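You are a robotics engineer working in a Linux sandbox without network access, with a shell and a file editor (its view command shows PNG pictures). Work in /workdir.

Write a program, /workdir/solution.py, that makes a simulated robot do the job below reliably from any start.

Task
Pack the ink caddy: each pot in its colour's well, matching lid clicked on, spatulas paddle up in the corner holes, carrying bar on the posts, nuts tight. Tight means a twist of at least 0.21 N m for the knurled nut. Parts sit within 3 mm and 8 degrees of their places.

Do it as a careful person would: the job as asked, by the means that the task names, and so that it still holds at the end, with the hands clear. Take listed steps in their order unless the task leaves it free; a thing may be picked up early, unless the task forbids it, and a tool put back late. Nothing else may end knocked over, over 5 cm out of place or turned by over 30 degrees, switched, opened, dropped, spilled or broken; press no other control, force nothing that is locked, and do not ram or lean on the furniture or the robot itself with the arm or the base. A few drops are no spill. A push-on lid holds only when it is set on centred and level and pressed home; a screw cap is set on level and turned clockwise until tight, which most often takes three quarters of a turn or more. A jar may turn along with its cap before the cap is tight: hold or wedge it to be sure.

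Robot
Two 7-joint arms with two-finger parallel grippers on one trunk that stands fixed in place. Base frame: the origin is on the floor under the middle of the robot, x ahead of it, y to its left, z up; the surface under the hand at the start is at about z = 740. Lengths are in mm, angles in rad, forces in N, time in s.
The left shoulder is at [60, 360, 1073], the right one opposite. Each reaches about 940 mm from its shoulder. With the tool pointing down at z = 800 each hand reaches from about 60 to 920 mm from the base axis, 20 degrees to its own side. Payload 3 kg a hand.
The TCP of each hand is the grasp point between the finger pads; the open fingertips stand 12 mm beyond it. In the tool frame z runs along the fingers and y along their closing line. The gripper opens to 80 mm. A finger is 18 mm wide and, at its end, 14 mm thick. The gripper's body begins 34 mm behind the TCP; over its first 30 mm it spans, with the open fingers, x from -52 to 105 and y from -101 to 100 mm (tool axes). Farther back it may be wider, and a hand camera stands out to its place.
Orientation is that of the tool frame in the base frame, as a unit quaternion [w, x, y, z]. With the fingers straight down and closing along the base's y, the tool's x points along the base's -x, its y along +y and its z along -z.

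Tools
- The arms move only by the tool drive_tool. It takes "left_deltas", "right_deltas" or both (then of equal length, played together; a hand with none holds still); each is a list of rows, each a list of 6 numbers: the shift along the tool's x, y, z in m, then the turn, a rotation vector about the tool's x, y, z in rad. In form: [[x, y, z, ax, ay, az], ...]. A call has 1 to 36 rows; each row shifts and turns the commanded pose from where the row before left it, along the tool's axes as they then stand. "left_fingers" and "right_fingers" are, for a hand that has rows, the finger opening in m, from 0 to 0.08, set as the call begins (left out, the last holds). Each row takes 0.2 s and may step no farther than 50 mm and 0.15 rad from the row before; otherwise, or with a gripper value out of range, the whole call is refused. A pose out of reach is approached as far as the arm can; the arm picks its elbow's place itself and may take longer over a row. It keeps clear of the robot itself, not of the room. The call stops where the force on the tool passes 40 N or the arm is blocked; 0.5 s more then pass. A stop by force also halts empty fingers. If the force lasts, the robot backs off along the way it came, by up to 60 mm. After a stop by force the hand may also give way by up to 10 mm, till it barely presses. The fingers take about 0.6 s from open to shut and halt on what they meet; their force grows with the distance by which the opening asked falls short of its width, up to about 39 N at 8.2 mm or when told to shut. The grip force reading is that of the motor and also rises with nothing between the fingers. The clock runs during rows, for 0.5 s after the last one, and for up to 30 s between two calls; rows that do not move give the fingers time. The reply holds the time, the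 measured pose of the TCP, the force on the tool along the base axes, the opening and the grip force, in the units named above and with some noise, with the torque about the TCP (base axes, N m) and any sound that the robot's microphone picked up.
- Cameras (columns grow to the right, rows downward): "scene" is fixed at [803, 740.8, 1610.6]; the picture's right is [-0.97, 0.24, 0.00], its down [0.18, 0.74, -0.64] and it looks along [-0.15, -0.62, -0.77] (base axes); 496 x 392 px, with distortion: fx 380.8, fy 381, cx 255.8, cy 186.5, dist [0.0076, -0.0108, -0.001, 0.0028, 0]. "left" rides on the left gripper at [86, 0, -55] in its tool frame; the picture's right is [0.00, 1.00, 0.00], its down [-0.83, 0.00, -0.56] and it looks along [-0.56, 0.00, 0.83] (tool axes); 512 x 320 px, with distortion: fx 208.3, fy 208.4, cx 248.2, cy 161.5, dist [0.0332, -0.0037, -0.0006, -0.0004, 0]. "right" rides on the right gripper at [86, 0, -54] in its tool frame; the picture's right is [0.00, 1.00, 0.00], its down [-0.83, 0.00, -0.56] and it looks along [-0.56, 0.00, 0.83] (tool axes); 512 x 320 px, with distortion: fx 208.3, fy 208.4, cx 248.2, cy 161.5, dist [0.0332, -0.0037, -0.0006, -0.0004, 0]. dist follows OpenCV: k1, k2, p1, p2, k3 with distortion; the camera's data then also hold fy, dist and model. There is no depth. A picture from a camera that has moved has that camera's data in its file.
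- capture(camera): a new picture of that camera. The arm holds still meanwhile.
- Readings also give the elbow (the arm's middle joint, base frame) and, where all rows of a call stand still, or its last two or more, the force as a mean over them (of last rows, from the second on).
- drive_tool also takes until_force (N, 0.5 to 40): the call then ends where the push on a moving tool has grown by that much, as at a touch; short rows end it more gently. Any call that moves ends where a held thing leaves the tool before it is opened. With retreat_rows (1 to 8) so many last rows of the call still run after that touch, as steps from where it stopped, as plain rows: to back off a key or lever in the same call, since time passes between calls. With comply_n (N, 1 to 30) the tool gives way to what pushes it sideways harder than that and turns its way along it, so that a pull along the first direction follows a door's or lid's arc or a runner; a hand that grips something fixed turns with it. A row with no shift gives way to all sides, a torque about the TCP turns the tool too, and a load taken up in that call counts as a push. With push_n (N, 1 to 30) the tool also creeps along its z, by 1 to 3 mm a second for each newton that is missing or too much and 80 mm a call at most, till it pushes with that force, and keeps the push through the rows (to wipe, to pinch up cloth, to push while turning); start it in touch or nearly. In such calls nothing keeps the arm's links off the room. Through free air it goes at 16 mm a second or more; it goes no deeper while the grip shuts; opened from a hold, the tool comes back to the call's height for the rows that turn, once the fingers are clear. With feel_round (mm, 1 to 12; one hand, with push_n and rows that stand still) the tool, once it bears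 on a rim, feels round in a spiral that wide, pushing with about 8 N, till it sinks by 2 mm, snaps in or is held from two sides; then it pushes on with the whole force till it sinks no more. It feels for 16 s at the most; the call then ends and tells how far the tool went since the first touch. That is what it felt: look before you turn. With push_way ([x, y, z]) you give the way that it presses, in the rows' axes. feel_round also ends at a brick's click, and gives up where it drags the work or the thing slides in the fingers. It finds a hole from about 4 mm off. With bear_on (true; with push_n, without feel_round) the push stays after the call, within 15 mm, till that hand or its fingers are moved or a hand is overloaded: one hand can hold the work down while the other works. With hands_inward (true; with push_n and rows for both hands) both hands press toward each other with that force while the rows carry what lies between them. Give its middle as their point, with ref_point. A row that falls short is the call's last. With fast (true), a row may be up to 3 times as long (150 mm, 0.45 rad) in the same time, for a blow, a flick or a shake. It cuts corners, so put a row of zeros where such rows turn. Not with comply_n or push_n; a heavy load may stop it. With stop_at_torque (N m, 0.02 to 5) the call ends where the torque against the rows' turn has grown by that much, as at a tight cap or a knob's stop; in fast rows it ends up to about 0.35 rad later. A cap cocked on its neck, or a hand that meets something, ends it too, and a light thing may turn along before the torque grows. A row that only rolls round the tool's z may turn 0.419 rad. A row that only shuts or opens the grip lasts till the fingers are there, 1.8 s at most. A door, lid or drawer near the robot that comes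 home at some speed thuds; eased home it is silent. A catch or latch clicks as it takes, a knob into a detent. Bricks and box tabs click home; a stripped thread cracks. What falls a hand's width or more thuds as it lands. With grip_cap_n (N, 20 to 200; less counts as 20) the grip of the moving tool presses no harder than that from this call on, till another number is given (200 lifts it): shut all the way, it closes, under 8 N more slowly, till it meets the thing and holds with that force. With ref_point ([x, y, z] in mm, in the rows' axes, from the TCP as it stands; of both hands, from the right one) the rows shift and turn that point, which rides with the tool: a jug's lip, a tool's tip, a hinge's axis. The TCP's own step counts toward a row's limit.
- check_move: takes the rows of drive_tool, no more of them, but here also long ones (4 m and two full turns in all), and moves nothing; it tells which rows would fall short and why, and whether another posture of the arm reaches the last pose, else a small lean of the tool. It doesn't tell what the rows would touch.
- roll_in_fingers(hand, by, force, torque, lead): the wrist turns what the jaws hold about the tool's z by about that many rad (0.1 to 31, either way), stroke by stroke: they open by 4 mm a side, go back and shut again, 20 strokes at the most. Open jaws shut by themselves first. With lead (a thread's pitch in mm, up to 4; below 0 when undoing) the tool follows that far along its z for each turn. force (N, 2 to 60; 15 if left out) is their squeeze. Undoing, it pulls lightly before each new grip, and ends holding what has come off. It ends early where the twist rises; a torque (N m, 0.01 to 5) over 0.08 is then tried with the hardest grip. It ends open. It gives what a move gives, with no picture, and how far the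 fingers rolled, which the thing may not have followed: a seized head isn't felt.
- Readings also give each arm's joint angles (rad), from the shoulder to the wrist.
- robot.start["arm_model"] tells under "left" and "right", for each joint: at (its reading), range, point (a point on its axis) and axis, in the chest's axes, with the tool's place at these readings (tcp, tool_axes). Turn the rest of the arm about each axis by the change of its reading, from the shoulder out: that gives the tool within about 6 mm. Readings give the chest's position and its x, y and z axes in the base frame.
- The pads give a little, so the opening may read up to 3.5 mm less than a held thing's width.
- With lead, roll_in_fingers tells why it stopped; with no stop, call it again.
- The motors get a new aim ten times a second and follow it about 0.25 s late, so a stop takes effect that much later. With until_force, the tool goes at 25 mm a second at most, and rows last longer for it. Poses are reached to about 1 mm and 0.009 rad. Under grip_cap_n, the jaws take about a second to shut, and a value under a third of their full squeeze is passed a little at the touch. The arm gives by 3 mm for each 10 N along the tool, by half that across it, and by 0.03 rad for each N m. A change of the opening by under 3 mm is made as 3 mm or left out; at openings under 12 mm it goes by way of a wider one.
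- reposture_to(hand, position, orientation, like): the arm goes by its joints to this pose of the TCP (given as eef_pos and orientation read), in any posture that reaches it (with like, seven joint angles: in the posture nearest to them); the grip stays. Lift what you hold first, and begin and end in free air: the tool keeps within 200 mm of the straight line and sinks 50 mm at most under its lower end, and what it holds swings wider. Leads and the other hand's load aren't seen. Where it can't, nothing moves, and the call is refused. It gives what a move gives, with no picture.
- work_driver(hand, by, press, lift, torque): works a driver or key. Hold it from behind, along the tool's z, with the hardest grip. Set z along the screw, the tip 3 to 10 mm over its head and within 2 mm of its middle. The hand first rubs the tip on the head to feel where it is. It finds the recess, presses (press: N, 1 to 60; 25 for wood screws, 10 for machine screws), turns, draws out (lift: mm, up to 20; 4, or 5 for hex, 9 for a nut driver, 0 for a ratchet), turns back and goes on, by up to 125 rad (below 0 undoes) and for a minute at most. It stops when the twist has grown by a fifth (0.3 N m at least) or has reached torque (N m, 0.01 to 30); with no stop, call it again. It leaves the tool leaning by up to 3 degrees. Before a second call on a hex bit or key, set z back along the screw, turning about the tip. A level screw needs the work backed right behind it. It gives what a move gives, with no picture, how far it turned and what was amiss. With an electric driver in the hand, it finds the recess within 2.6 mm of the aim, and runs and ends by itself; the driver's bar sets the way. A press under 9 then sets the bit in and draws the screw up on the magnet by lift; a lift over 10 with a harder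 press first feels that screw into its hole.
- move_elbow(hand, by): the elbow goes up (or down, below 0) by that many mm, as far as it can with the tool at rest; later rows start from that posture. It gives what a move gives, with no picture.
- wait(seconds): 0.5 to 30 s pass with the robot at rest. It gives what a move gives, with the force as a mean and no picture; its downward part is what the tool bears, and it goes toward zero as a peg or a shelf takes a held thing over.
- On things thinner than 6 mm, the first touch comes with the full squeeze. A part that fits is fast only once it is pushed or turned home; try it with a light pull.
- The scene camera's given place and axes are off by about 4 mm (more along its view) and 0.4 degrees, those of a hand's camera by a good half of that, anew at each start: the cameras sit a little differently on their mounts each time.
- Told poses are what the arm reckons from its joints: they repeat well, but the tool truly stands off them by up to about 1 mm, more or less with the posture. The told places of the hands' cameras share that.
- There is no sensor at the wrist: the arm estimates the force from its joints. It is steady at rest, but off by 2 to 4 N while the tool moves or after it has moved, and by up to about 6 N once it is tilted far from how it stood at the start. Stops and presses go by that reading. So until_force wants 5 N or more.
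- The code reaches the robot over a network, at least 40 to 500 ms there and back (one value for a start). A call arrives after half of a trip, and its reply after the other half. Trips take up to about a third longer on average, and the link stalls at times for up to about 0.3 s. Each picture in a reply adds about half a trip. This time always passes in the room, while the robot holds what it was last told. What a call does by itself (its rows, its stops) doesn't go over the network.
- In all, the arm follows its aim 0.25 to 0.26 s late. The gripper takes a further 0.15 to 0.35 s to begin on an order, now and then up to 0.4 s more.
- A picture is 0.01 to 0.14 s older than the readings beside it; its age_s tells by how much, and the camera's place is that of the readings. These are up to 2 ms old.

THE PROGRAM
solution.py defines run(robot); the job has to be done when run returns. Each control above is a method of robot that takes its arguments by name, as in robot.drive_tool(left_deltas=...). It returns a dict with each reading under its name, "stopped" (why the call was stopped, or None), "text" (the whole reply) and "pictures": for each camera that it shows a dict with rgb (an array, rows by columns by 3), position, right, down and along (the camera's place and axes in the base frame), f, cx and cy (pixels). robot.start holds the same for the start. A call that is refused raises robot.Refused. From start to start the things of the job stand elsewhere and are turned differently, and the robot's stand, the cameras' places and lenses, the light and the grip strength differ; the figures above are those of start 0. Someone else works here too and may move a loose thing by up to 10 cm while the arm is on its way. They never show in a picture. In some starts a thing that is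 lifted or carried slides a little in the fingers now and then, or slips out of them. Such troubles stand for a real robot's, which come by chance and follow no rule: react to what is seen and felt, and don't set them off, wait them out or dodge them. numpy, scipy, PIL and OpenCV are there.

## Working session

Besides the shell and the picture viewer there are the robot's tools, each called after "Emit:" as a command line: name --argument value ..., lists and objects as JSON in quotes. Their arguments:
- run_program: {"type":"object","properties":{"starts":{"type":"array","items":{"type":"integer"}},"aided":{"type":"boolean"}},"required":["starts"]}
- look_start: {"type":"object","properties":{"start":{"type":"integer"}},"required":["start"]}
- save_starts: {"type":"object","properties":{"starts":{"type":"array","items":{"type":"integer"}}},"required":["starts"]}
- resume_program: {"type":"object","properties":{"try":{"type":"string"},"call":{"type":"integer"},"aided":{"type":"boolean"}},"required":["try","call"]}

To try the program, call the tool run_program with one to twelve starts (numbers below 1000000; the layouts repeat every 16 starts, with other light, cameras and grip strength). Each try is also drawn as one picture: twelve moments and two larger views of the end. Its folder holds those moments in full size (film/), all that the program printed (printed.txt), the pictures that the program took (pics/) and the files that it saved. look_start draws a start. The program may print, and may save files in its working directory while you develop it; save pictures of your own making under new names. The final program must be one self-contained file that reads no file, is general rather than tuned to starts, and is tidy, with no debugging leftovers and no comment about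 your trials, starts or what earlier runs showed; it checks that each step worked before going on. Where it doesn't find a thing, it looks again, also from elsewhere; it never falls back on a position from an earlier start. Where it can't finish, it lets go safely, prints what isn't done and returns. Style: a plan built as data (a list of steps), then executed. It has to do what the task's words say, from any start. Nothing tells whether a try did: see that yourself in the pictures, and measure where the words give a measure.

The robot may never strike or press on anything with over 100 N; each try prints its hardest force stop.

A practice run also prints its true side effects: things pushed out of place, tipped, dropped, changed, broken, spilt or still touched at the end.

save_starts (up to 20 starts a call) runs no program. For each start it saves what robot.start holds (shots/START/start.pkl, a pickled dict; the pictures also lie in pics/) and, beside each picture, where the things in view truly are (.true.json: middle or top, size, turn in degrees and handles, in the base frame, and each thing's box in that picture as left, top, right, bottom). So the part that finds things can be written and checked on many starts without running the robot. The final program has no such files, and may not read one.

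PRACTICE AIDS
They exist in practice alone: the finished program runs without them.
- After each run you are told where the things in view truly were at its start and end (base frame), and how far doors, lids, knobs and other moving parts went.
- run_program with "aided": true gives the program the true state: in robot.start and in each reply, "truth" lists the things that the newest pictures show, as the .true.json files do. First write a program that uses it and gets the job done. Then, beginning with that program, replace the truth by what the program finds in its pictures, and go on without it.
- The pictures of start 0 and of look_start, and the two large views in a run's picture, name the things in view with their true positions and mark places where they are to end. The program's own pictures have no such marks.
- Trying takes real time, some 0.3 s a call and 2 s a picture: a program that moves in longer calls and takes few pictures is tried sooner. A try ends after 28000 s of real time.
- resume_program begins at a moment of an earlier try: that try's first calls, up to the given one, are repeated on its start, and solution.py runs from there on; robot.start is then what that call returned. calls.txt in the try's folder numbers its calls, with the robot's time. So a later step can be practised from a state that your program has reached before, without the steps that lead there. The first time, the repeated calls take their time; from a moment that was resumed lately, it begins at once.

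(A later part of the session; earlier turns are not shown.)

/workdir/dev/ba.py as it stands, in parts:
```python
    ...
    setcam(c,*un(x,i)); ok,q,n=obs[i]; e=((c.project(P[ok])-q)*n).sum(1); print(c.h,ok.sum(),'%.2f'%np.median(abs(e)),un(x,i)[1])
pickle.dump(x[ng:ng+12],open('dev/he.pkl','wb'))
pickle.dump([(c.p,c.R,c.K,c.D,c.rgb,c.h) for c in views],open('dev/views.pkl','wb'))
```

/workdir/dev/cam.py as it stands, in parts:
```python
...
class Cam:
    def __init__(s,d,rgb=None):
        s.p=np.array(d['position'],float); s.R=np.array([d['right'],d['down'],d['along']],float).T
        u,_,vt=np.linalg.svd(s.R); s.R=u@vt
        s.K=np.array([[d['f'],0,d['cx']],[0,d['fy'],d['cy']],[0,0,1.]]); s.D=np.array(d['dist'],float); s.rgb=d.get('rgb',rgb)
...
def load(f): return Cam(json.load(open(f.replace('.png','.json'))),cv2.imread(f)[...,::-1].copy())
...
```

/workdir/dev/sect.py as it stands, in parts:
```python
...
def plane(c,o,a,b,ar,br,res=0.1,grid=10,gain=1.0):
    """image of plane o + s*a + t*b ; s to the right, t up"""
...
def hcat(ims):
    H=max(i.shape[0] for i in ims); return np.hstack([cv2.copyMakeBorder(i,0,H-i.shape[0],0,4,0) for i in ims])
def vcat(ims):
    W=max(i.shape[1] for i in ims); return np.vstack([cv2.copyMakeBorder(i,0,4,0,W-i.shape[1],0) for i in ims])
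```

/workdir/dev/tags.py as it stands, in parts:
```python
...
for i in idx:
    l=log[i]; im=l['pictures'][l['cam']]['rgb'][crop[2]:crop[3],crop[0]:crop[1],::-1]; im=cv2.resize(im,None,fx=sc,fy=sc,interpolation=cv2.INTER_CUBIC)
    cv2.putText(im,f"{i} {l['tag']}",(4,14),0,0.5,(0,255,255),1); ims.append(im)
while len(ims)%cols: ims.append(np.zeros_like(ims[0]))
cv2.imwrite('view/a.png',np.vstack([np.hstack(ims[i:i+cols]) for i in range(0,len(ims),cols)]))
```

```bash
cd /workdir; cat runs/007_start6/printed.txt | cut -c1-220
```

```text
 left t 391.5 at [649.6 147.4 869.1] err [0. 0. 0.] [0. 0. 0.] F [-1.9, 2.0, 2.5] open 27.3 40.0 
[0.13, 0.17, -0.11]
twist -0.02 [-0.23, -0.18, -0.09] -2.597 27.3 [] 6.8
twist -0.04 [-0.24, 0.13, -0.14] -2.576 27.3 [] 11.0
twist -0.06 [-0.14, -0.04, -0.14] -2.559 27.3 [] 15.2
twist -0.08 [0.18, 0.23, -0.11] -2.539 27.3 [] 19.3
twist -0.1 [-0.16, 0.2, -0.09] -2.522 27.3 [] 23.4
twist -0.12 [0.23, 0.16, -0.31] -2.503 27.3 [] 27.4
twist 0.02 [0.11, -0.05, 0.08] -2.513 27.3 [] 31.7
twist 0.04 [0.28, 0.09, -0.01] -2.527 27.3 [] 36.5
twist 0.06 [0.03, 0.12, 0.19] -2.548 27.3 [] 40.4
twist 0.08 [0.09, 0.24, 0.13] -2.567 27.3 [] 44.6
twist 0.1 [0.29, 0.05, 0.16] -2.583 27.3 [] 49.0
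twist 0.12 [0.18, 0.0, 0.18] -2.601 27.3 [] 53.9
twist 0.14 [-0.34, 0.21, 0.1] -2.62 27.3 [] 58.4
twist 0.16 [-0.34, 0.15, 0.0] -2.637 27.3 [] 62.4
twist 0.18 [0.1, 0.14, 0.27] -2.653 27.3 [] 66.4
twist 0.2 [0.3, 0.0, 0.24] -2.672 27.3 [] 70.6
twist 0.22 [-0.15, 0.05, 0.16] -2.69 27.3 [] 74.6
twist 0.24 [0.04, -0.01, 0.14] -2.709 27.3 [] 78.7
twist 0.26 [-0.15, 0.0, 0.28] -2.723 27.3 [] 83.0
twist 0.28 [0.38, -0.09, 0.57] -2.745 27.3 [] 87.4
twist 0.3 [-0.12, 0.11, 0.32] -2.759 27.3 [] 91.6
twist 0.32 [-0.09, 0.06, 0.4] -2.779 27.3 [] 95.9
 left t 423.9 at [649.7 147.5 869.1] err [0.1 0.1 0. ] [ 0.002  0.001 -0.202] F [-1.5, 0.6, 0.5] open 44.3 0.0 
[-0.06, -0.14, -0.16]
roll left t 449.5 at [650.4 147.8 869.4] err [0. 0. 0.] [0. 0. 0.] F [0.2, -0.3, 1.3] open 42.4 0.1 ['fingers rolled: 3.002', 'strokes: 3']
144.1
roll left t 475.4 at [649.7 147.7 869.9] err [0. 0. 0.] [0. 0. 0.] F [0.4, -1.7, 0.3] open 44.1 0.0 ['fingers rolled: 3.002', 'strokes: 3']
187.3
188.3
 left t 477.0 at [649.2 148.4 949.6] err [-0.5  0.7 -0.3] [0. 0. 0.] F [-0.8, -1.0, -0.2] open 44.1 0.1 
189.2
194.9
```

```bash
cd /workdir; cat > /tmp/a.py <<'E'
import sys; sys.path.insert(0,'dev')
from sect import *
import json
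tiles=[]
for s in range(16):
    d=pickle.load(open(f'shots/{s}/start.pkl','rb'))
    bar=[t for t in json.load(open(f'shots/{s}/pics/000_scene.true.json'))['things'] if 'bar' in t['name']][0]['centre']; cx,cy=bar[0]-132,bar[1]
    best=min(('left','right'),key=lambda h:abs(d['pictures'][h]['position'][1]-cy+50)+3*max(0,d['pictures'][h]['position'][0]-(cx-220)))
    tiles.append(plane(Cam(d['pictures'][best]),[cx,cy,760],[0,-1,0],[1,0,0],(-80,220),(-260,-70),res=0.62,grid=50,gain=1.2)); cv2.putText(tiles[-1],str(s),(30,20),0,0.7,(0,0,255),2)
cv2.imwrite('view/a.png',vcat([hcat(tiles[i:i+4]) for i in range(0,16,4)]))
he=pickle.load(open('dev/he.pkl','rb'))
def L(f):
    c=load(f); d=he[6:] if 'right' in f else he[:6]
    c.p=c.p+c.R@d[:3]; c.R=c.R@Rot.from_rotvec(d[3:]/1000).as_matrix(); return c
log=pickle.load(open('runs/006_start6/log.pkl','rb'))
def G(i):
    c=Cam(log[i]['pictures']['left']); d=he[:6]; c.p=c.p+c.R@d[:3]; c.R=c.R@Rot.from_rotvec(d[3:]/1000).as_matrix(); return c
a=plane(G(8),[651,10,740],[0,-1,0],[1,0,0],(-150,350),(-480,-130),res=1,grid=50,gain=1.2)
b=plane(G(15),[651,10,760],[0,-1,0],[1,0,0],(-110,110),(100,170),res=.25,grid=10,gain=1.2)
c=plane(L('runs/004_start6/pics/000_left.png'),[651,10,752],[0,-1,0],[1,0,0],(-520,100),(-200,200),res=1,grid=50,gain=1.2)
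e=plane(L('runs/004_start6/pics/000_right.png'),[651,10,752],[0,-1,0],[1,0,0],(-100,520),(-200,200),res=1,grid=50,gain=1.2)
cv2.imwrite('view/b.png',vcat([hcat([a,b]),hcat([c,e])]))
E
python3 /tmp/a.py
```

```text
(no output)
```

View /workdir/view/a.png

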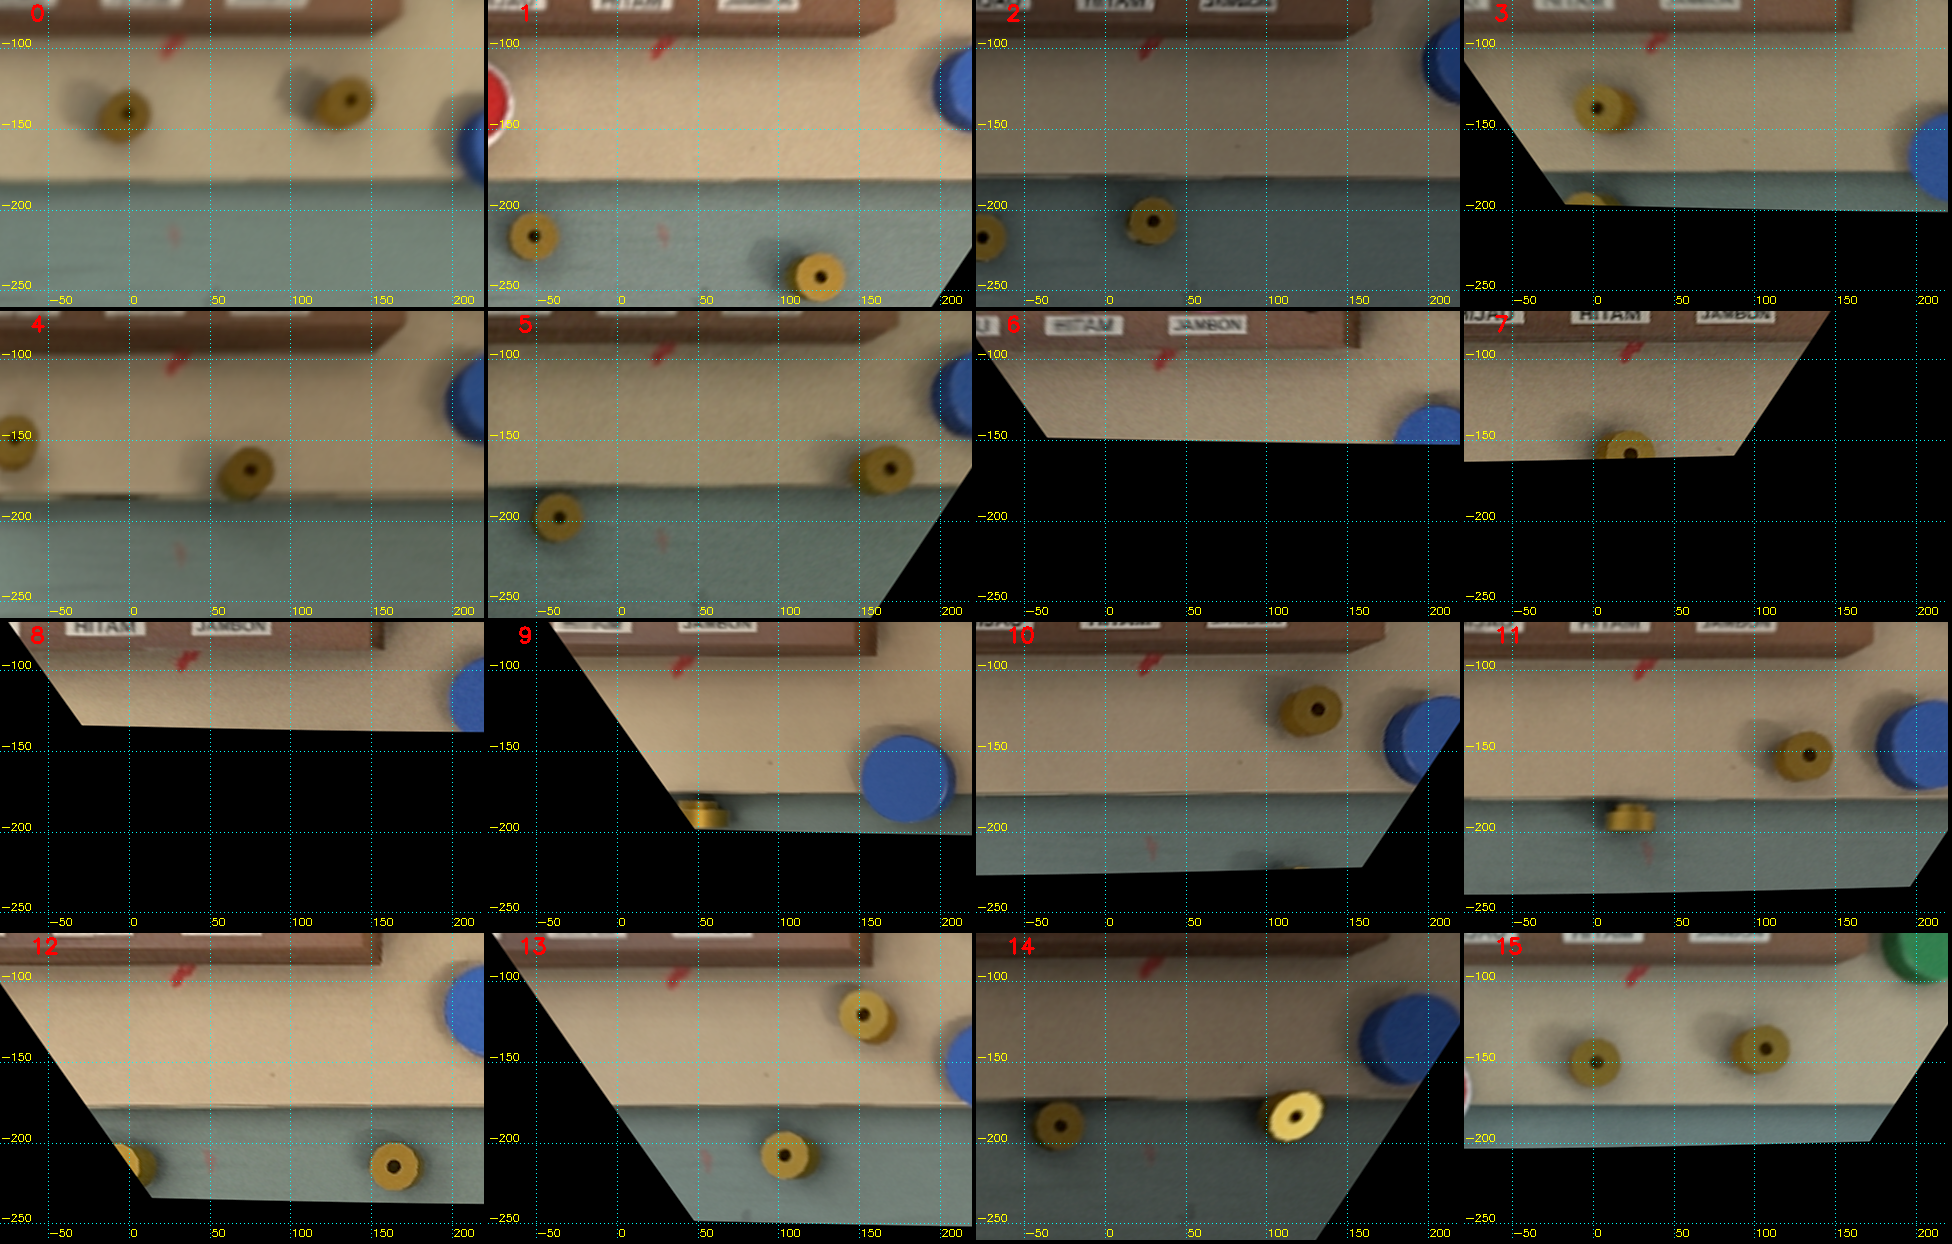

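View /workdir/view/b.png

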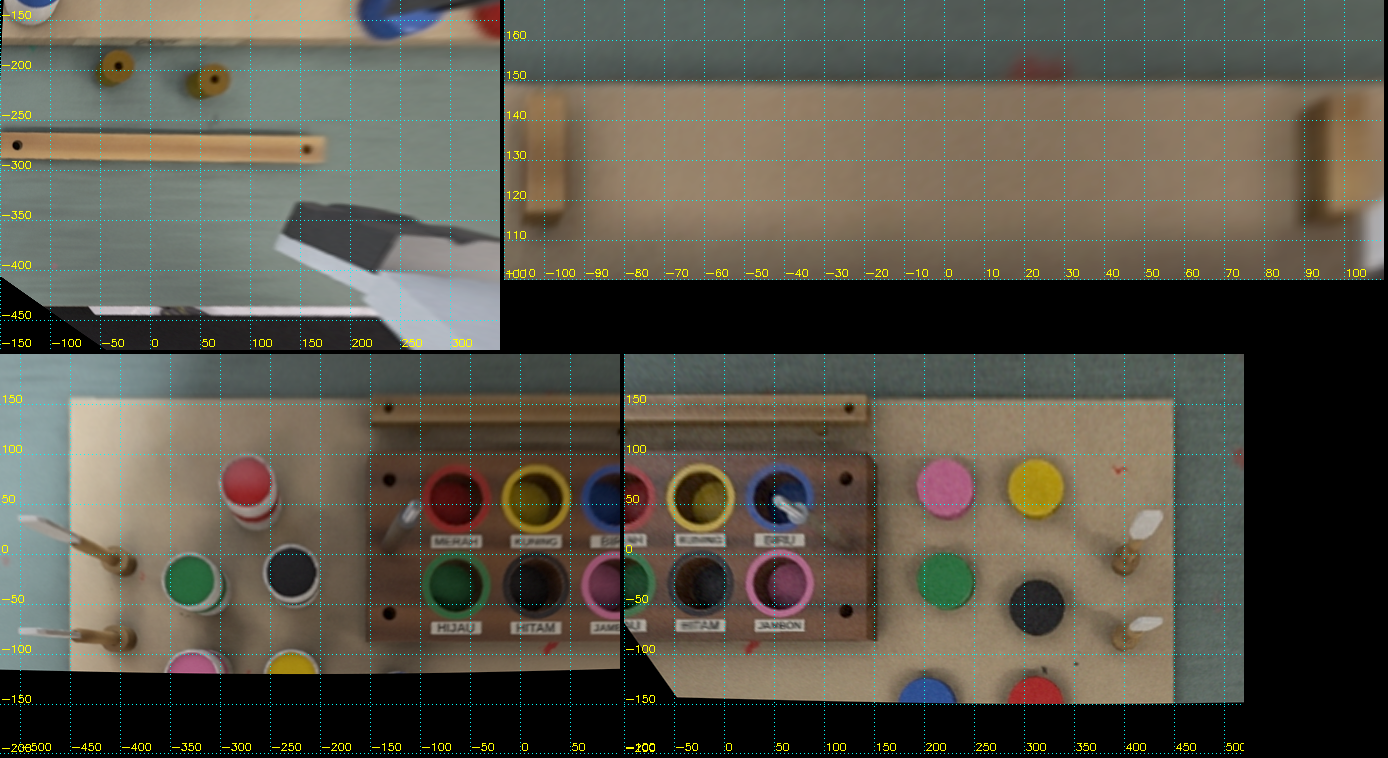

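```bash
cd /workdir; ls; ls dev runs shots; cat dev/base0.py; cat dev/cam.py
```

```text
dev
pics
runs
shots
solution.py
start0
view
dev:
ba.py
base0.py
cam.py
he.pkl
mont.py
sect.py
tags.py
views.pkl

runs:
002_start1
003_start0
004_start6
005_start6
006_start6
007_start6

shots:
0
1
10
11
12
13
14
15
2
3
4
5
6
7
8
9
import numpy as np, cv2, time, pickle
from scipy.spatial.transform import Rotation as Rot
np.set_printoptions(suppress=True,linewidth=200)
def quat_R(q): return Rot.from_quat([q[1],q[2],q[3],q[0]]).as_matrix()
DOWN=np.diag([-1.,1,-1])
def down(yaw=0,pitch=0,roll=0): return Rot.from_euler('z',yaw,degrees=True).as_matrix()@Rot.from_euler('y',pitch,degrees=True).as_matrix()@Rot.from_euler('x',roll,degrees=True).as_matrix()@DOWN
class Rig:
    def __init__(s,robot):
        s.robot=robot; s.last=dict(robot.start); s.log=[]; s.cmd={h:s.pose(h) for h in ('left','right')}
    def pose(s,h): return np.array(s.last[h+'_eef_pos'],float), quat_R(s.last[h+'_orientation'])
    def sync(s,h): s.cmd[h]=s.pose(h)
    def rows(s,p0,R0,p,R,step=40,turn=0.13):
        rv=Rot.from_matrix(R0.T@R).as_rotvec(); n=max(1,int(np.ceil(max(np.linalg.norm(p-p0)/step,np.linalg.norm(rv)/turn))))
        out=[]; Rc=R0
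        for i in range(n):
            out.append(list(Rc.T@(p-p0)/n/1000)+list(rv/n)); Rc=Rc@Rot.from_rotvec(rv/n).as_matrix()
        return out
    def extra(s):
        return [l for l in s.last['text'].split('\n') if not l.startswith(('left_','right_','t:','chest','left joints','right joints','truth'))]
    def show(s,h,tag=''):
        p,R=s.cmd[h]; p1,R1=s.pose(h)
        print(tag,h,'t',s.last['t'],'at',np.round(p1,1),'err',np.round(p1-p,1),np.round(Rot.from_matrix(R1@R.T).as_rotvec(),3),'F',s.last[h+'_contact_force'],'open',s.last[h+'_opening'],s.last[h+'_gripper_force'],[x.replace('; the commanded pose now lies on the row\'s line, as far along as the tool got','') for x in s.extra()] or '')
    def move(s,h,p,R=None,fingers=None,step=40,turn=0.13,hold=0,tag='',**kw):
        p0,R0=s.cmd[h]; p=np.array(p,float); R=R0 if R is None else R
        rows=s.rows(p0,R0,p,R,step,turn)+[[0]*6]*hold
        while rows:
            a={h+'_deltas':[[float(x) for x in r] for r in rows[:36]]}; rows=rows[36:]
            if fingers is not None: a[h+'_fingers']=fingers/1000
            s.last=s.robot.drive_tool(**a,**kw)
            if s.last['stopped']: break
        s.cmd[h]=(p,R); s.show(h,tag)
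        if s.last['stopped'] or np.linalg.norm(s.pose(h)[0]-p)>5: s.sync(h)
        return s.last
    def by(s,h,d,**kw): return s.move(h,s.cmd[h][0]+np.array(d,float),**kw)
    def snap(s,c,tag=''):
        r=s.robot.capture(camera=c); s.log.append({**s.last,**r,'cam':c,'tag':tag}); return r
    def save(s): pickle.dump(s.log,open('log.pkl','wb'))
import numpy as np, cv2, json
class Cam:
    def __init__(s,d,rgb=None):
        s.p=np.array(d['position'],float); s.R=np.array([d['right'],d['down'],d['along']],float).T
        u,_,vt=np.linalg.svd(s.R); s.R=u@vt
        s.K=np.array([[d['f'],0,d['cx']],[0,d['fy'],d['cy']],[0,0,1.]]); s.D=np.array(d['dist'],float); s.rgb=d.get('rgb',rgb)
    def project(s,P):
        Q=(np.asarray(P,float)-s.p)@s.R; x=Q[...,0]/Q[...,2]; y=Q[...,1]/Q[...,2]; k1,k2,p1,p2,k3=s.D; r=x*x+y*y
        g=1+k1*r+k2*r*r+k3*r**3
        return np.stack([s.K[0,0]*(x*g+2*p1*x*y+p2*(r+2*x*x))+s.K[0,2], s.K[1,1]*(y*g+p1*(r+2*y*y)+2*p2*x*y)+s.K[1,2]],-1)
    def ray(s,uv):
        n=cv2.undistortPoints(np.array(uv,float).reshape(-1,1,2),s.K,s.D).reshape(-1,2); d=np.c_[n,np.ones(len(n))]@s.R.T
        return d/np.linalg.norm(d,axis=1,keepdims=True)
    def on_z(s,uv,z):
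        d=s.ray(uv); return s.p+d*((z-s.p[2])/d[:,2])[:,None]
    def ortho(s,x0,x1,y0,y1,z,res=0.5):
        X,Y=np.meshgrid(np.arange(x0,x1,res),np.arange(y0,y1,res),indexing='ij'); uv=s.project(np.stack([X,Y,np.full_like(X,z)],-1)).astype(np.float32)
        return cv2.remap(s.rgb,uv[...,0],uv[...,1],cv2.INTER_CUBIC)
def load(f): return Cam(json.load(open(f.replace('.png','.json'))),cv2.imread(f)[...,::-1].copy())
def tri(obs):
    A=np.zeros((3,3)); b=np.zeros(3)
    for c,uv in obs:
        d=c.ray([uv])[0]; M=np.eye(3)-np.outer(d,d); A+=M; b+=M@c.p
    P=np.linalg.solve(A,b); return P,[np.round(c.project(P)-uv,1) for c,uv in obs]
```

```bash
cd /workdir; cat dev/ba.py; cat dev/sect.py dev/mont.py dev/tags.py; cat solution.py | tail -60
```

```text
import sys; sys.path.insert(0,'dev')
from cam import *
import pickle
from scipy.spatial.transform import Rotation as Rot
from scipy.optimize import least_squares
from scipy.ndimage import map_coordinates
np.set_printoptions(precision=2,suppress=True,linewidth=200)
log=pickle.load(open(sys.argv[1],'rb')); c0=np.array([float(sys.argv[2]),float(sys.argv[3])])
views=[]
for l in log:
    if l['tag']=='cal':
        c=Cam(l['pictures'][l['cam']]); c.h=l['cam']; c.p0=c.p.copy(); c.R0=c.R.copy(); c.l=l; views.append(c)
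names='cx cy yaw z wx wy rout rin hx hy hr ringz bx by'.split()
g0=np.array([c0[0],c0[1],0,776,39,73,32,25.5,64,136,7,0.3,85,160])
def model(g):
    cx,cy,yaw,z,wx,wy,rout,rin,hx,hy,hr,rz,bx,by=g; P=[];T=[];K=[]
    def circ(x,y,zz,r,n,k):
        a=np.arange(n)*2*np.pi/n; P.append(np.c_[x+r*np.cos(a),y+r*np.sin(a),np.full(n,zz)]); T.append(np.c_[-np.sin(a),np.cos(a),0*a]); K.extend([k]*n)
    for i in(-1,1):
        for j in(-1,0,1): circ(i*wx,j*wy,z+rz,rout,36,0); circ(i*wx,j*wy,z+rz,rin,36,1)
        for j in(-1,1): circ(i*hx,j*hy,z,hr,16,2)
        t=np.linspace(-.9,.9,20); P.append(np.c_[i*bx+0*t,t*by,z+0*t]); T.append(np.tile([0,i,0],(20,1))); K.extend([3]*20)
        t=np.linspace(-.9,.9,12); P.append(np.c_[t*bx,i*by+0*t,z+0*t]); T.append(np.tile([-i,0,0],(12,1))); K.extend([4]*12)
    R=Rot.from_euler('z',yaw,degrees=True).as_matrix()
    return np.vstack(P)@R.T+[cx,cy,0],np.vstack(T)@R.T,np.array(K)
def setcam(c,d,e):
    c.p=c.p0+c.R0@d[:3]+e[:3]; c.R=Rot.from_rotvec(e[3:]/1000).as_matrix()@c.R0@Rot.from_rotvec(d[3:]/1000).as_matrix()
def edges(c,P,T,L):
    u=c.project(P); t=c.project(P+T*0.5)-u; t/=np.linalg.norm(t,axis=1,keepdims=True); n=np.c_[t[:,1],-t[:,0]]
    s=np.arange(-L-1,L+1.01,0.25)
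    pts=u[:,None,None]+s[None,:,None,None]*n[:,None,None]+np.array([-1,0,1])[None,None,:,None]*t[:,None,None]
    im=c.rgb.astype(np.float32); pr=cv2.remap(im,pts[...,0].reshape(len(u),-1).astype(np.float32),pts[...,1].reshape(len(u),-1).astype(np.float32),cv2.INTER_CUBIC).reshape(len(u),len(s),3,3).mean(2)
    gr=np.linalg.norm(pr[:,6:]-pr[:,:-6],axis=2); ss=s[3:-3]
    k=np.argmax(gr*np.exp(-0.5*(ss/L)**2)[None]**0.5,1); 
    for _ in range(4):
        k=np.clip(k,1,len(ss)-2); i=np.arange(len(u)); k=k+(gr[i,k+1]>gr[i,k])*1-((gr[i,k-1]>gr[i,k])&(gr[i,k+1]<=gr[i,k]))*1
    ok=(k>0)&(k<len(ss)-1); k=np.clip(k,1,len(ss)-2)
    a,b,d=gr[i,k-1],gr[i,k],gr[i,k+1]; off=ss[k]+0.25*np.clip(0.5*(a-d)/(a-2*b+d-1e-6),-1,1)
    ok&=(b>12)&(u[:,0]>6)&(u[:,0]<505)&(u[:,1]>6)&(u[:,1]<215)&((P-c.p)@c.R[:,2]>30)
    return ok,u+off[:,None]*n,n
nv=len(views); x=np.r_[g0,np.zeros(12+6*nv)]; ng=len(g0)
def un(x,i): return x[ng+(6 if views[i].h=='right' else 0):][:6],x[ng+12+6*i:][:6]
from scipy.sparse import lil_matrix
for L in (5,3,2,1.5,1.5):
    P,T,K=model(x[:ng]); obs=[]
    for i,c in enumerate(views):
        setcam(c,*un(x,i)); ok,q,n=edges(c,P,T,L)
        out=np.c_[T[:,1],-T[:,0],0*T[:,0]]; ok&=(K<3)|(((P-c.p)*out).sum(1)>5)
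        if L>4: ok&=K!=1
        obs.append((ok,q[ok],n[ok]))
    def f(x):
        P,T,K=model(x[:ng]); r=[]
        for i,c in enumerate(views):
            setcam(c,*un(x,i)); ok,q,n=obs[i]; e=((c.project(P[ok])-q)*n).sum(1)/(0.12*L); r.append(np.sign(e)*np.sqrt(np.log1p(e*e))*0.6)
        r.append((x[ng+12:].reshape(-1,6)/[.3,.3,.3,.7,.7,.7]).ravel()); r.append(x[ng:ng+12]/np.tile([3,3,3,6,6,6],2)); r.append((x[:ng]-g0)/5)
        return np.concatenate(r)
    m=len(f(x)); S=lil_matrix((m,len(x))); k=0
    for i in range(nv):
        n=len(obs[i][1]); S[k:k+n,:ng+12]=1; S[k:k+n,ng+12+6*i:ng+18+6*i]=1; k+=n
    for j in range(6*nv): S[k+j,ng+12+j]=1
    k+=6*nv
    for j in range(12): S[k+j,ng+j]=1
    for j in range(ng): S[k+12+j,j]=1
    from scipy.optimize._numdiff import approx_derivative
    sol=least_squares(f,x,jac=lambda x:approx_derivative(f,x,abs_step=1e-4,sparsity=S).toarray(),max_nfev=8); x=sol.x
    print(L,dict(zip(names,np.round(x[:ng],2).tolist()))); print('  he',x[ng:ng+6],x[ng+6:ng+12])
P,T,K=model(x[:ng])
for i,c in enumerate(views):
    setcam(c,*un(x,i)); ok,q,n=obs[i]; e=((c.project(P[ok])-q)*n).sum(1); print(c.h,ok.sum(),'%.2f'%np.median(abs(e)),un(x,i)[1])
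pickle.dump(x[ng:ng+12],open('dev/he.pkl','wb'))
pickle.dump([(c.p,c.R,c.K,c.D,c.rgb,c.h) for c in views],open('dev/views.pkl','wb'))
import sys; sys.path.insert(0,'dev')
from cam import *
import pickle
from scipy.spatial.transform import Rotation as Rot
def views(f='dev/views.pkl'):
    out=[]
    for p,R,K,D,rgb,h in pickle.load(open(f,'rb')):
        c=Cam.__new__(Cam); c.p,c.R,c.K,c.D,c.rgb,c.h=p,R,K,D,rgb,h; out.append(c)
    return out
def plane(c,o,a,b,ar,br,res=0.1,grid=10,gain=1.0):
    """image of plane o + s*a + t*b ; s to the right, t up"""
    S,T=np.meshgrid(np.arange(ar[0],ar[1],res),np.arange(br[1],br[0],-res))
    uv=c.project(np.array(o,float)+S[...,None]*np.array(a,float)+T[...,None]*np.array(b,float)).astype(np.float32)
    im=cv2.remap(c.rgb,uv[...,0],uv[...,1],cv2.INTER_CUBIC)[...,::-1].copy()
    im=(255*(im/255.)**(1/gain)).astype(np.uint8)
    for s in np.arange(np.ceil(ar[0]/grid)*grid,ar[1],grid):
        x=int(round((s-ar[0])/res)); im[::4,x]=(255,255,0); cv2.putText(im,'%g'%s,(x+1,im.shape[0]-4),0,0.35,(0,255,255),1)
    for t in np.arange(np.ceil(br[0]/grid)*grid,br[1],grid):
        y=min(im.shape[0]-1,int(round((br[1]-t)/res))); im[y,::4]=(255,255,0); cv2.putText(im,'%g'%t,(1,y-2),0,0.35,(0,255,255),1)
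    return im
def side(c,xy,ar,br,**k):
    d=np.array([xy[0]-c.p[0],xy[1]-c.p[1],0]); d/=np.linalg.norm(d)
    return plane(c,[xy[0],xy[1],0],[d[1],-d[0],0],[0,0,1],ar,br,**k)
def hcat(ims):
    H=max(i.shape[0] for i in ims); return np.hstack([cv2.copyMakeBorder(i,0,H-i.shape[0],0,4,0) for i in ims])
def vcat(ims):
    W=max(i.shape[1] for i in ims); return np.vstack([cv2.copyMakeBorder(i,0,4,0,W-i.shape[1],0) for i in ims])
import sys, cv2, numpy as np
out=sys.argv[1]; sc=float(sys.argv[2]); cols=int(sys.argv[3]); ims=[]
for f in sys.argv[4:]:
    im=cv2.imread(f); im=cv2.resize(im,None,fx=sc,fy=sc,interpolation=cv2.INTER_CUBIC)
    cv2.putText(im,f.split('/')[-1],(4,14),0,0.5,(0,255,255),1); ims.append(im)
H=max(i.shape[0] for i in ims); W=max(i.shape[1] for i in ims)
ims=[cv2.copyMakeBorder(i,0,H-i.shape[0],0,W-i.shape[1],0) for i in ims]
while len(ims)%cols: ims.append(np.zeros_like(ims[0]))
cv2.imwrite(out,np.vstack([np.hstack(ims[i:i+cols]) for i in range(0,len(ims),cols)]))
import sys,pickle,cv2,numpy as np
log=pickle.load(open(sys.argv[1],'rb')); sc=float(sys.argv[2]); cols=int(sys.argv[3]); idx=eval(sys.argv[4]); crop=eval(sys.argv[5]) if len(sys.argv)>5 else (0,512,0,320); ims=[]
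for i in idx:
    l=log[i]; im=l['pictures'][l['cam']]['rgb'][crop[2]:crop[3],crop[0]:crop[1],::-1]; im=cv2.resize(im,None,fx=sc,fy=sc,interpolation=cv2.INTER_CUBIC)
    cv2.putText(im,f"{i} {l['tag']}",(4,14),0,0.5,(0,255,255),1); ims.append(im)
while len(ims)%cols: ims.append(np.zeros_like(ims[0]))
cv2.imwrite('view/a.png',np.vstack([np.hstack(ims[i:i+cols]) for i in range(0,len(ims),cols)]))
import numpy as np, cv2, time, pickle
from scipy.spatial.transform import Rotation as Rot
np.set_printoptions(suppress=True,linewidth=200)
def quat_R(q): return Rot.from_quat([q[1],q[2],q[3],q[0]]).as_matrix()
DOWN=np.diag([-1.,1,-1])
def down(yaw=0,pitch=0,roll=0): return Rot.from_euler('z',yaw,degrees=True).as_matrix()@Rot.from_euler('y',pitch,degrees=True).as_matrix()@Rot.from_euler('x',roll,degrees=True).as_matrix()@DOWN
class Rig:
    def __init__(s,robot):
        s.robot=robot; s.last=dict(robot.start); s.log=[]; s.cmd={h:s.pose(h) for h in ('left','right')}
    def pose(s,h): return np.array(s.last[h+'_eef_pos'],float), quat_R(s.last[h+'_orientation'])
    def sync(s,h): s.cmd[h]=s.pose(h)
    def rows(s,p0,R0,p,R,step=40,turn=0.13):
        rv=Rot.from_matrix(R0.T@R).as_rotvec(); n=max(1,int(np.ceil(max(np.linalg.norm(p-p0)/step,np.linalg.norm(rv)/turn))))
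        out=[]; Rc=R0
        for i in range(n):
            out.append(list(Rc.T@(p-p0)/n/1000)+list(rv/n)); Rc=Rc@Rot.from_rotvec(rv/n).as_matrix()
        return out
    def extra(s):
        return [l for l in s.last['text'].split('\n') if not l.startswith(('left_','right_','t:','chest','left joints','right joints','truth'))]
    def show(s,h,tag=''):
        p,R=s.cmd[h]; p1,R1=s.pose(h)
        print(tag,h,'t',s.last['t'],'at',np.round(p1,1),'err',np.round(p1-p,1),np.round(Rot.from_matrix(R1@R.T).as_rotvec(),3),'F',s.last[h+'_contact_force'],'open',s.last[h+'_opening'],s.last[h+'_gripper_force'],[x.replace('; the commanded pose now lies on the row\'s line, as far along as the tool got','') for x in s.extra()] or '')
    def move(s,h,p,R=None,fingers=None,step=40,turn=0.13,hold=0,tag='',**kw):
        p0,R0=s.cmd[h]; p=np.array(p,float); R=R0 if R is None else R
        rows=s.rows(p0,R0,p,R,step,turn)+[[0]*6]*hold
        while rows:
            a={h+'_deltas':[[float(x) for x in r] for r in rows[:36]]}; rows=rows[36:]
            if fingers is not None: a[h+'_fingers']=fingers/1000
            s.last=s.robot.drive_tool(**a,**kw)
            if s.last['stopped']: break
        s.cmd[h]=(p,R); s.show(h,tag)
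        if s.last['stopped'] or np.linalg.norm(s.pose(h)[0]-p)>5: s.sync(h)
        return s.last
    def by(s,h,d,**kw): return s.move(h,s.cmd[h][0]+np.array(d,float),**kw)
    def snap(s,c,tag=''):
        r=s.robot.capture(camera=c); s.log.append({**s.last,**r,'cam':c,'tag':tag}); return r
    def save(s): pickle.dump(s.log,open('log.pkl','wb'))
def run(robot):
    g=Rig(robot); cx,cy=651.2,10.5; h='left'; t0=time.time()
    def twist(sign,n,step=0.04,**k):
        for i in range(n):
            g.last=robot.drive_tool(left_deltas=[[0,0,0,0,0,sign*step],[0]*6,[0]*6],**k); print('twist',sign*step*(i+1),g.last['left_moment'],round(g.last['left_joint angles'][6],3),g.last['left_opening'],g.extra(),round(time.time()-t0,1))
    g.by(h,[0,0,0],fingers=0,hold=2); print(g.last['left_moment'])
    twist(-1,6,0.02); twist(1,16,0.02)
    g.by(h,[0,0,0],fingers=44,hold=2); print(g.last['left_moment']); g.sync(h)
    for tq in (0.5,0.8):
        g.last=robot.roll_in_fingers(hand=h,by=3,force=30,torque=tq,lead=1.25); g.sync(h); g.show(h,'roll'); print(round(time.time()-t0,1))
    g.snap(h); print(round(time.time()-t0,1))
    g.by(h,[0,0,80]); print(round(time.time()-t0,1))
    g.last=robot.wait(seconds=10); print(round(time.time()-t0,1))
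    g.save()
```

View /workdir/start0/pics/000_scene.png

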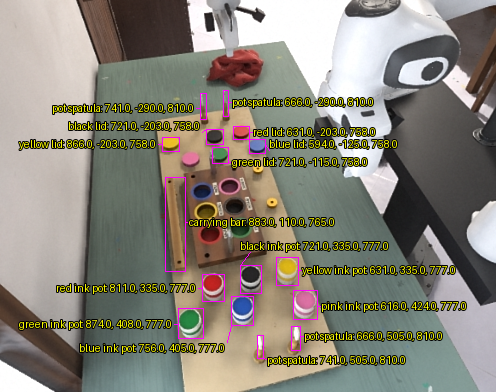

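```bash
cd /workdir; python3 - <<'E'
import json,glob,pickle
import numpy as np
for s in range(16):
    fs=sorted(glob.glob(f'shots/{s}/pics/*.true.json'))
    d={}
    for f in fs:
        j=json.load(open(f))
        if s==0 and f==fs[0]: print(json.dumps(j)[:900])
        for t in (j if isinstance(j,list) else j.get('things',j)):
            d[t['name']]=t
    print(s, ' | '.join(f"{k.replace('_','')[:14]} {[round(x) for x in (v.get('middle') or v.get('top'))]}" for k,v in sorted(d.items())))
st=pickle.load(open('shots/0/start.pkl','rb')); print(st.keys()); print(st['arm_model'])
E
```

```text
{"time_s": 0.0, "things": [{"name": "red ink pot", "centre": [811.0, 335.0, 777.0], "size": [48.0, 48.0, 50.0], "yaw": -90.0, "tilt": 0, "foot_top_z": [752.0, 802.0], "box": [263, 186, 284, 214]}, {"name": "yellow ink pot", "centre": [631.0, 335.0, 777.0], "size": [48.0, 48.0, 50.0], "yaw": -90.0, "tilt": 0, "foot_top_z": [752.0, 802.0], "box": [266, 117, 294, 149]}, {"name": "blue ink pot", "centre": [756.0, 405.0, 777.0], "size": [48.0, 48.0, 50.0], "yaw": -40.0, "tilt": 0, "foot_top_z": [752.0, 802.0], "box": [292, 168, 318, 197]}, {"name": "green ink pot", "centre": [874.0, 408.0, 777.0], "size": [48.0, 48.0, 50.0], "yaw": -54.0, "tilt": 0, "foot_top_z": [752.0, 802.0], "box": [288, 204, 311, 231]}, {"name": "black ink pot", "centre": [721.0, 335.0, 777.0], "size": [48.0, 48.0, 50.0], "yaw": -90.0, "tilt": 0, "foot_top_z": [752.0, 802.0], "box": [264, 155, 288, 186]}, {"name": "pink Traceback (most recent call last):
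  File "<stdin>", line 11, in <module>
  File "<stdin>", line 11, in <genexpr>
TypeError: 'NoneType' object is not iterable
```

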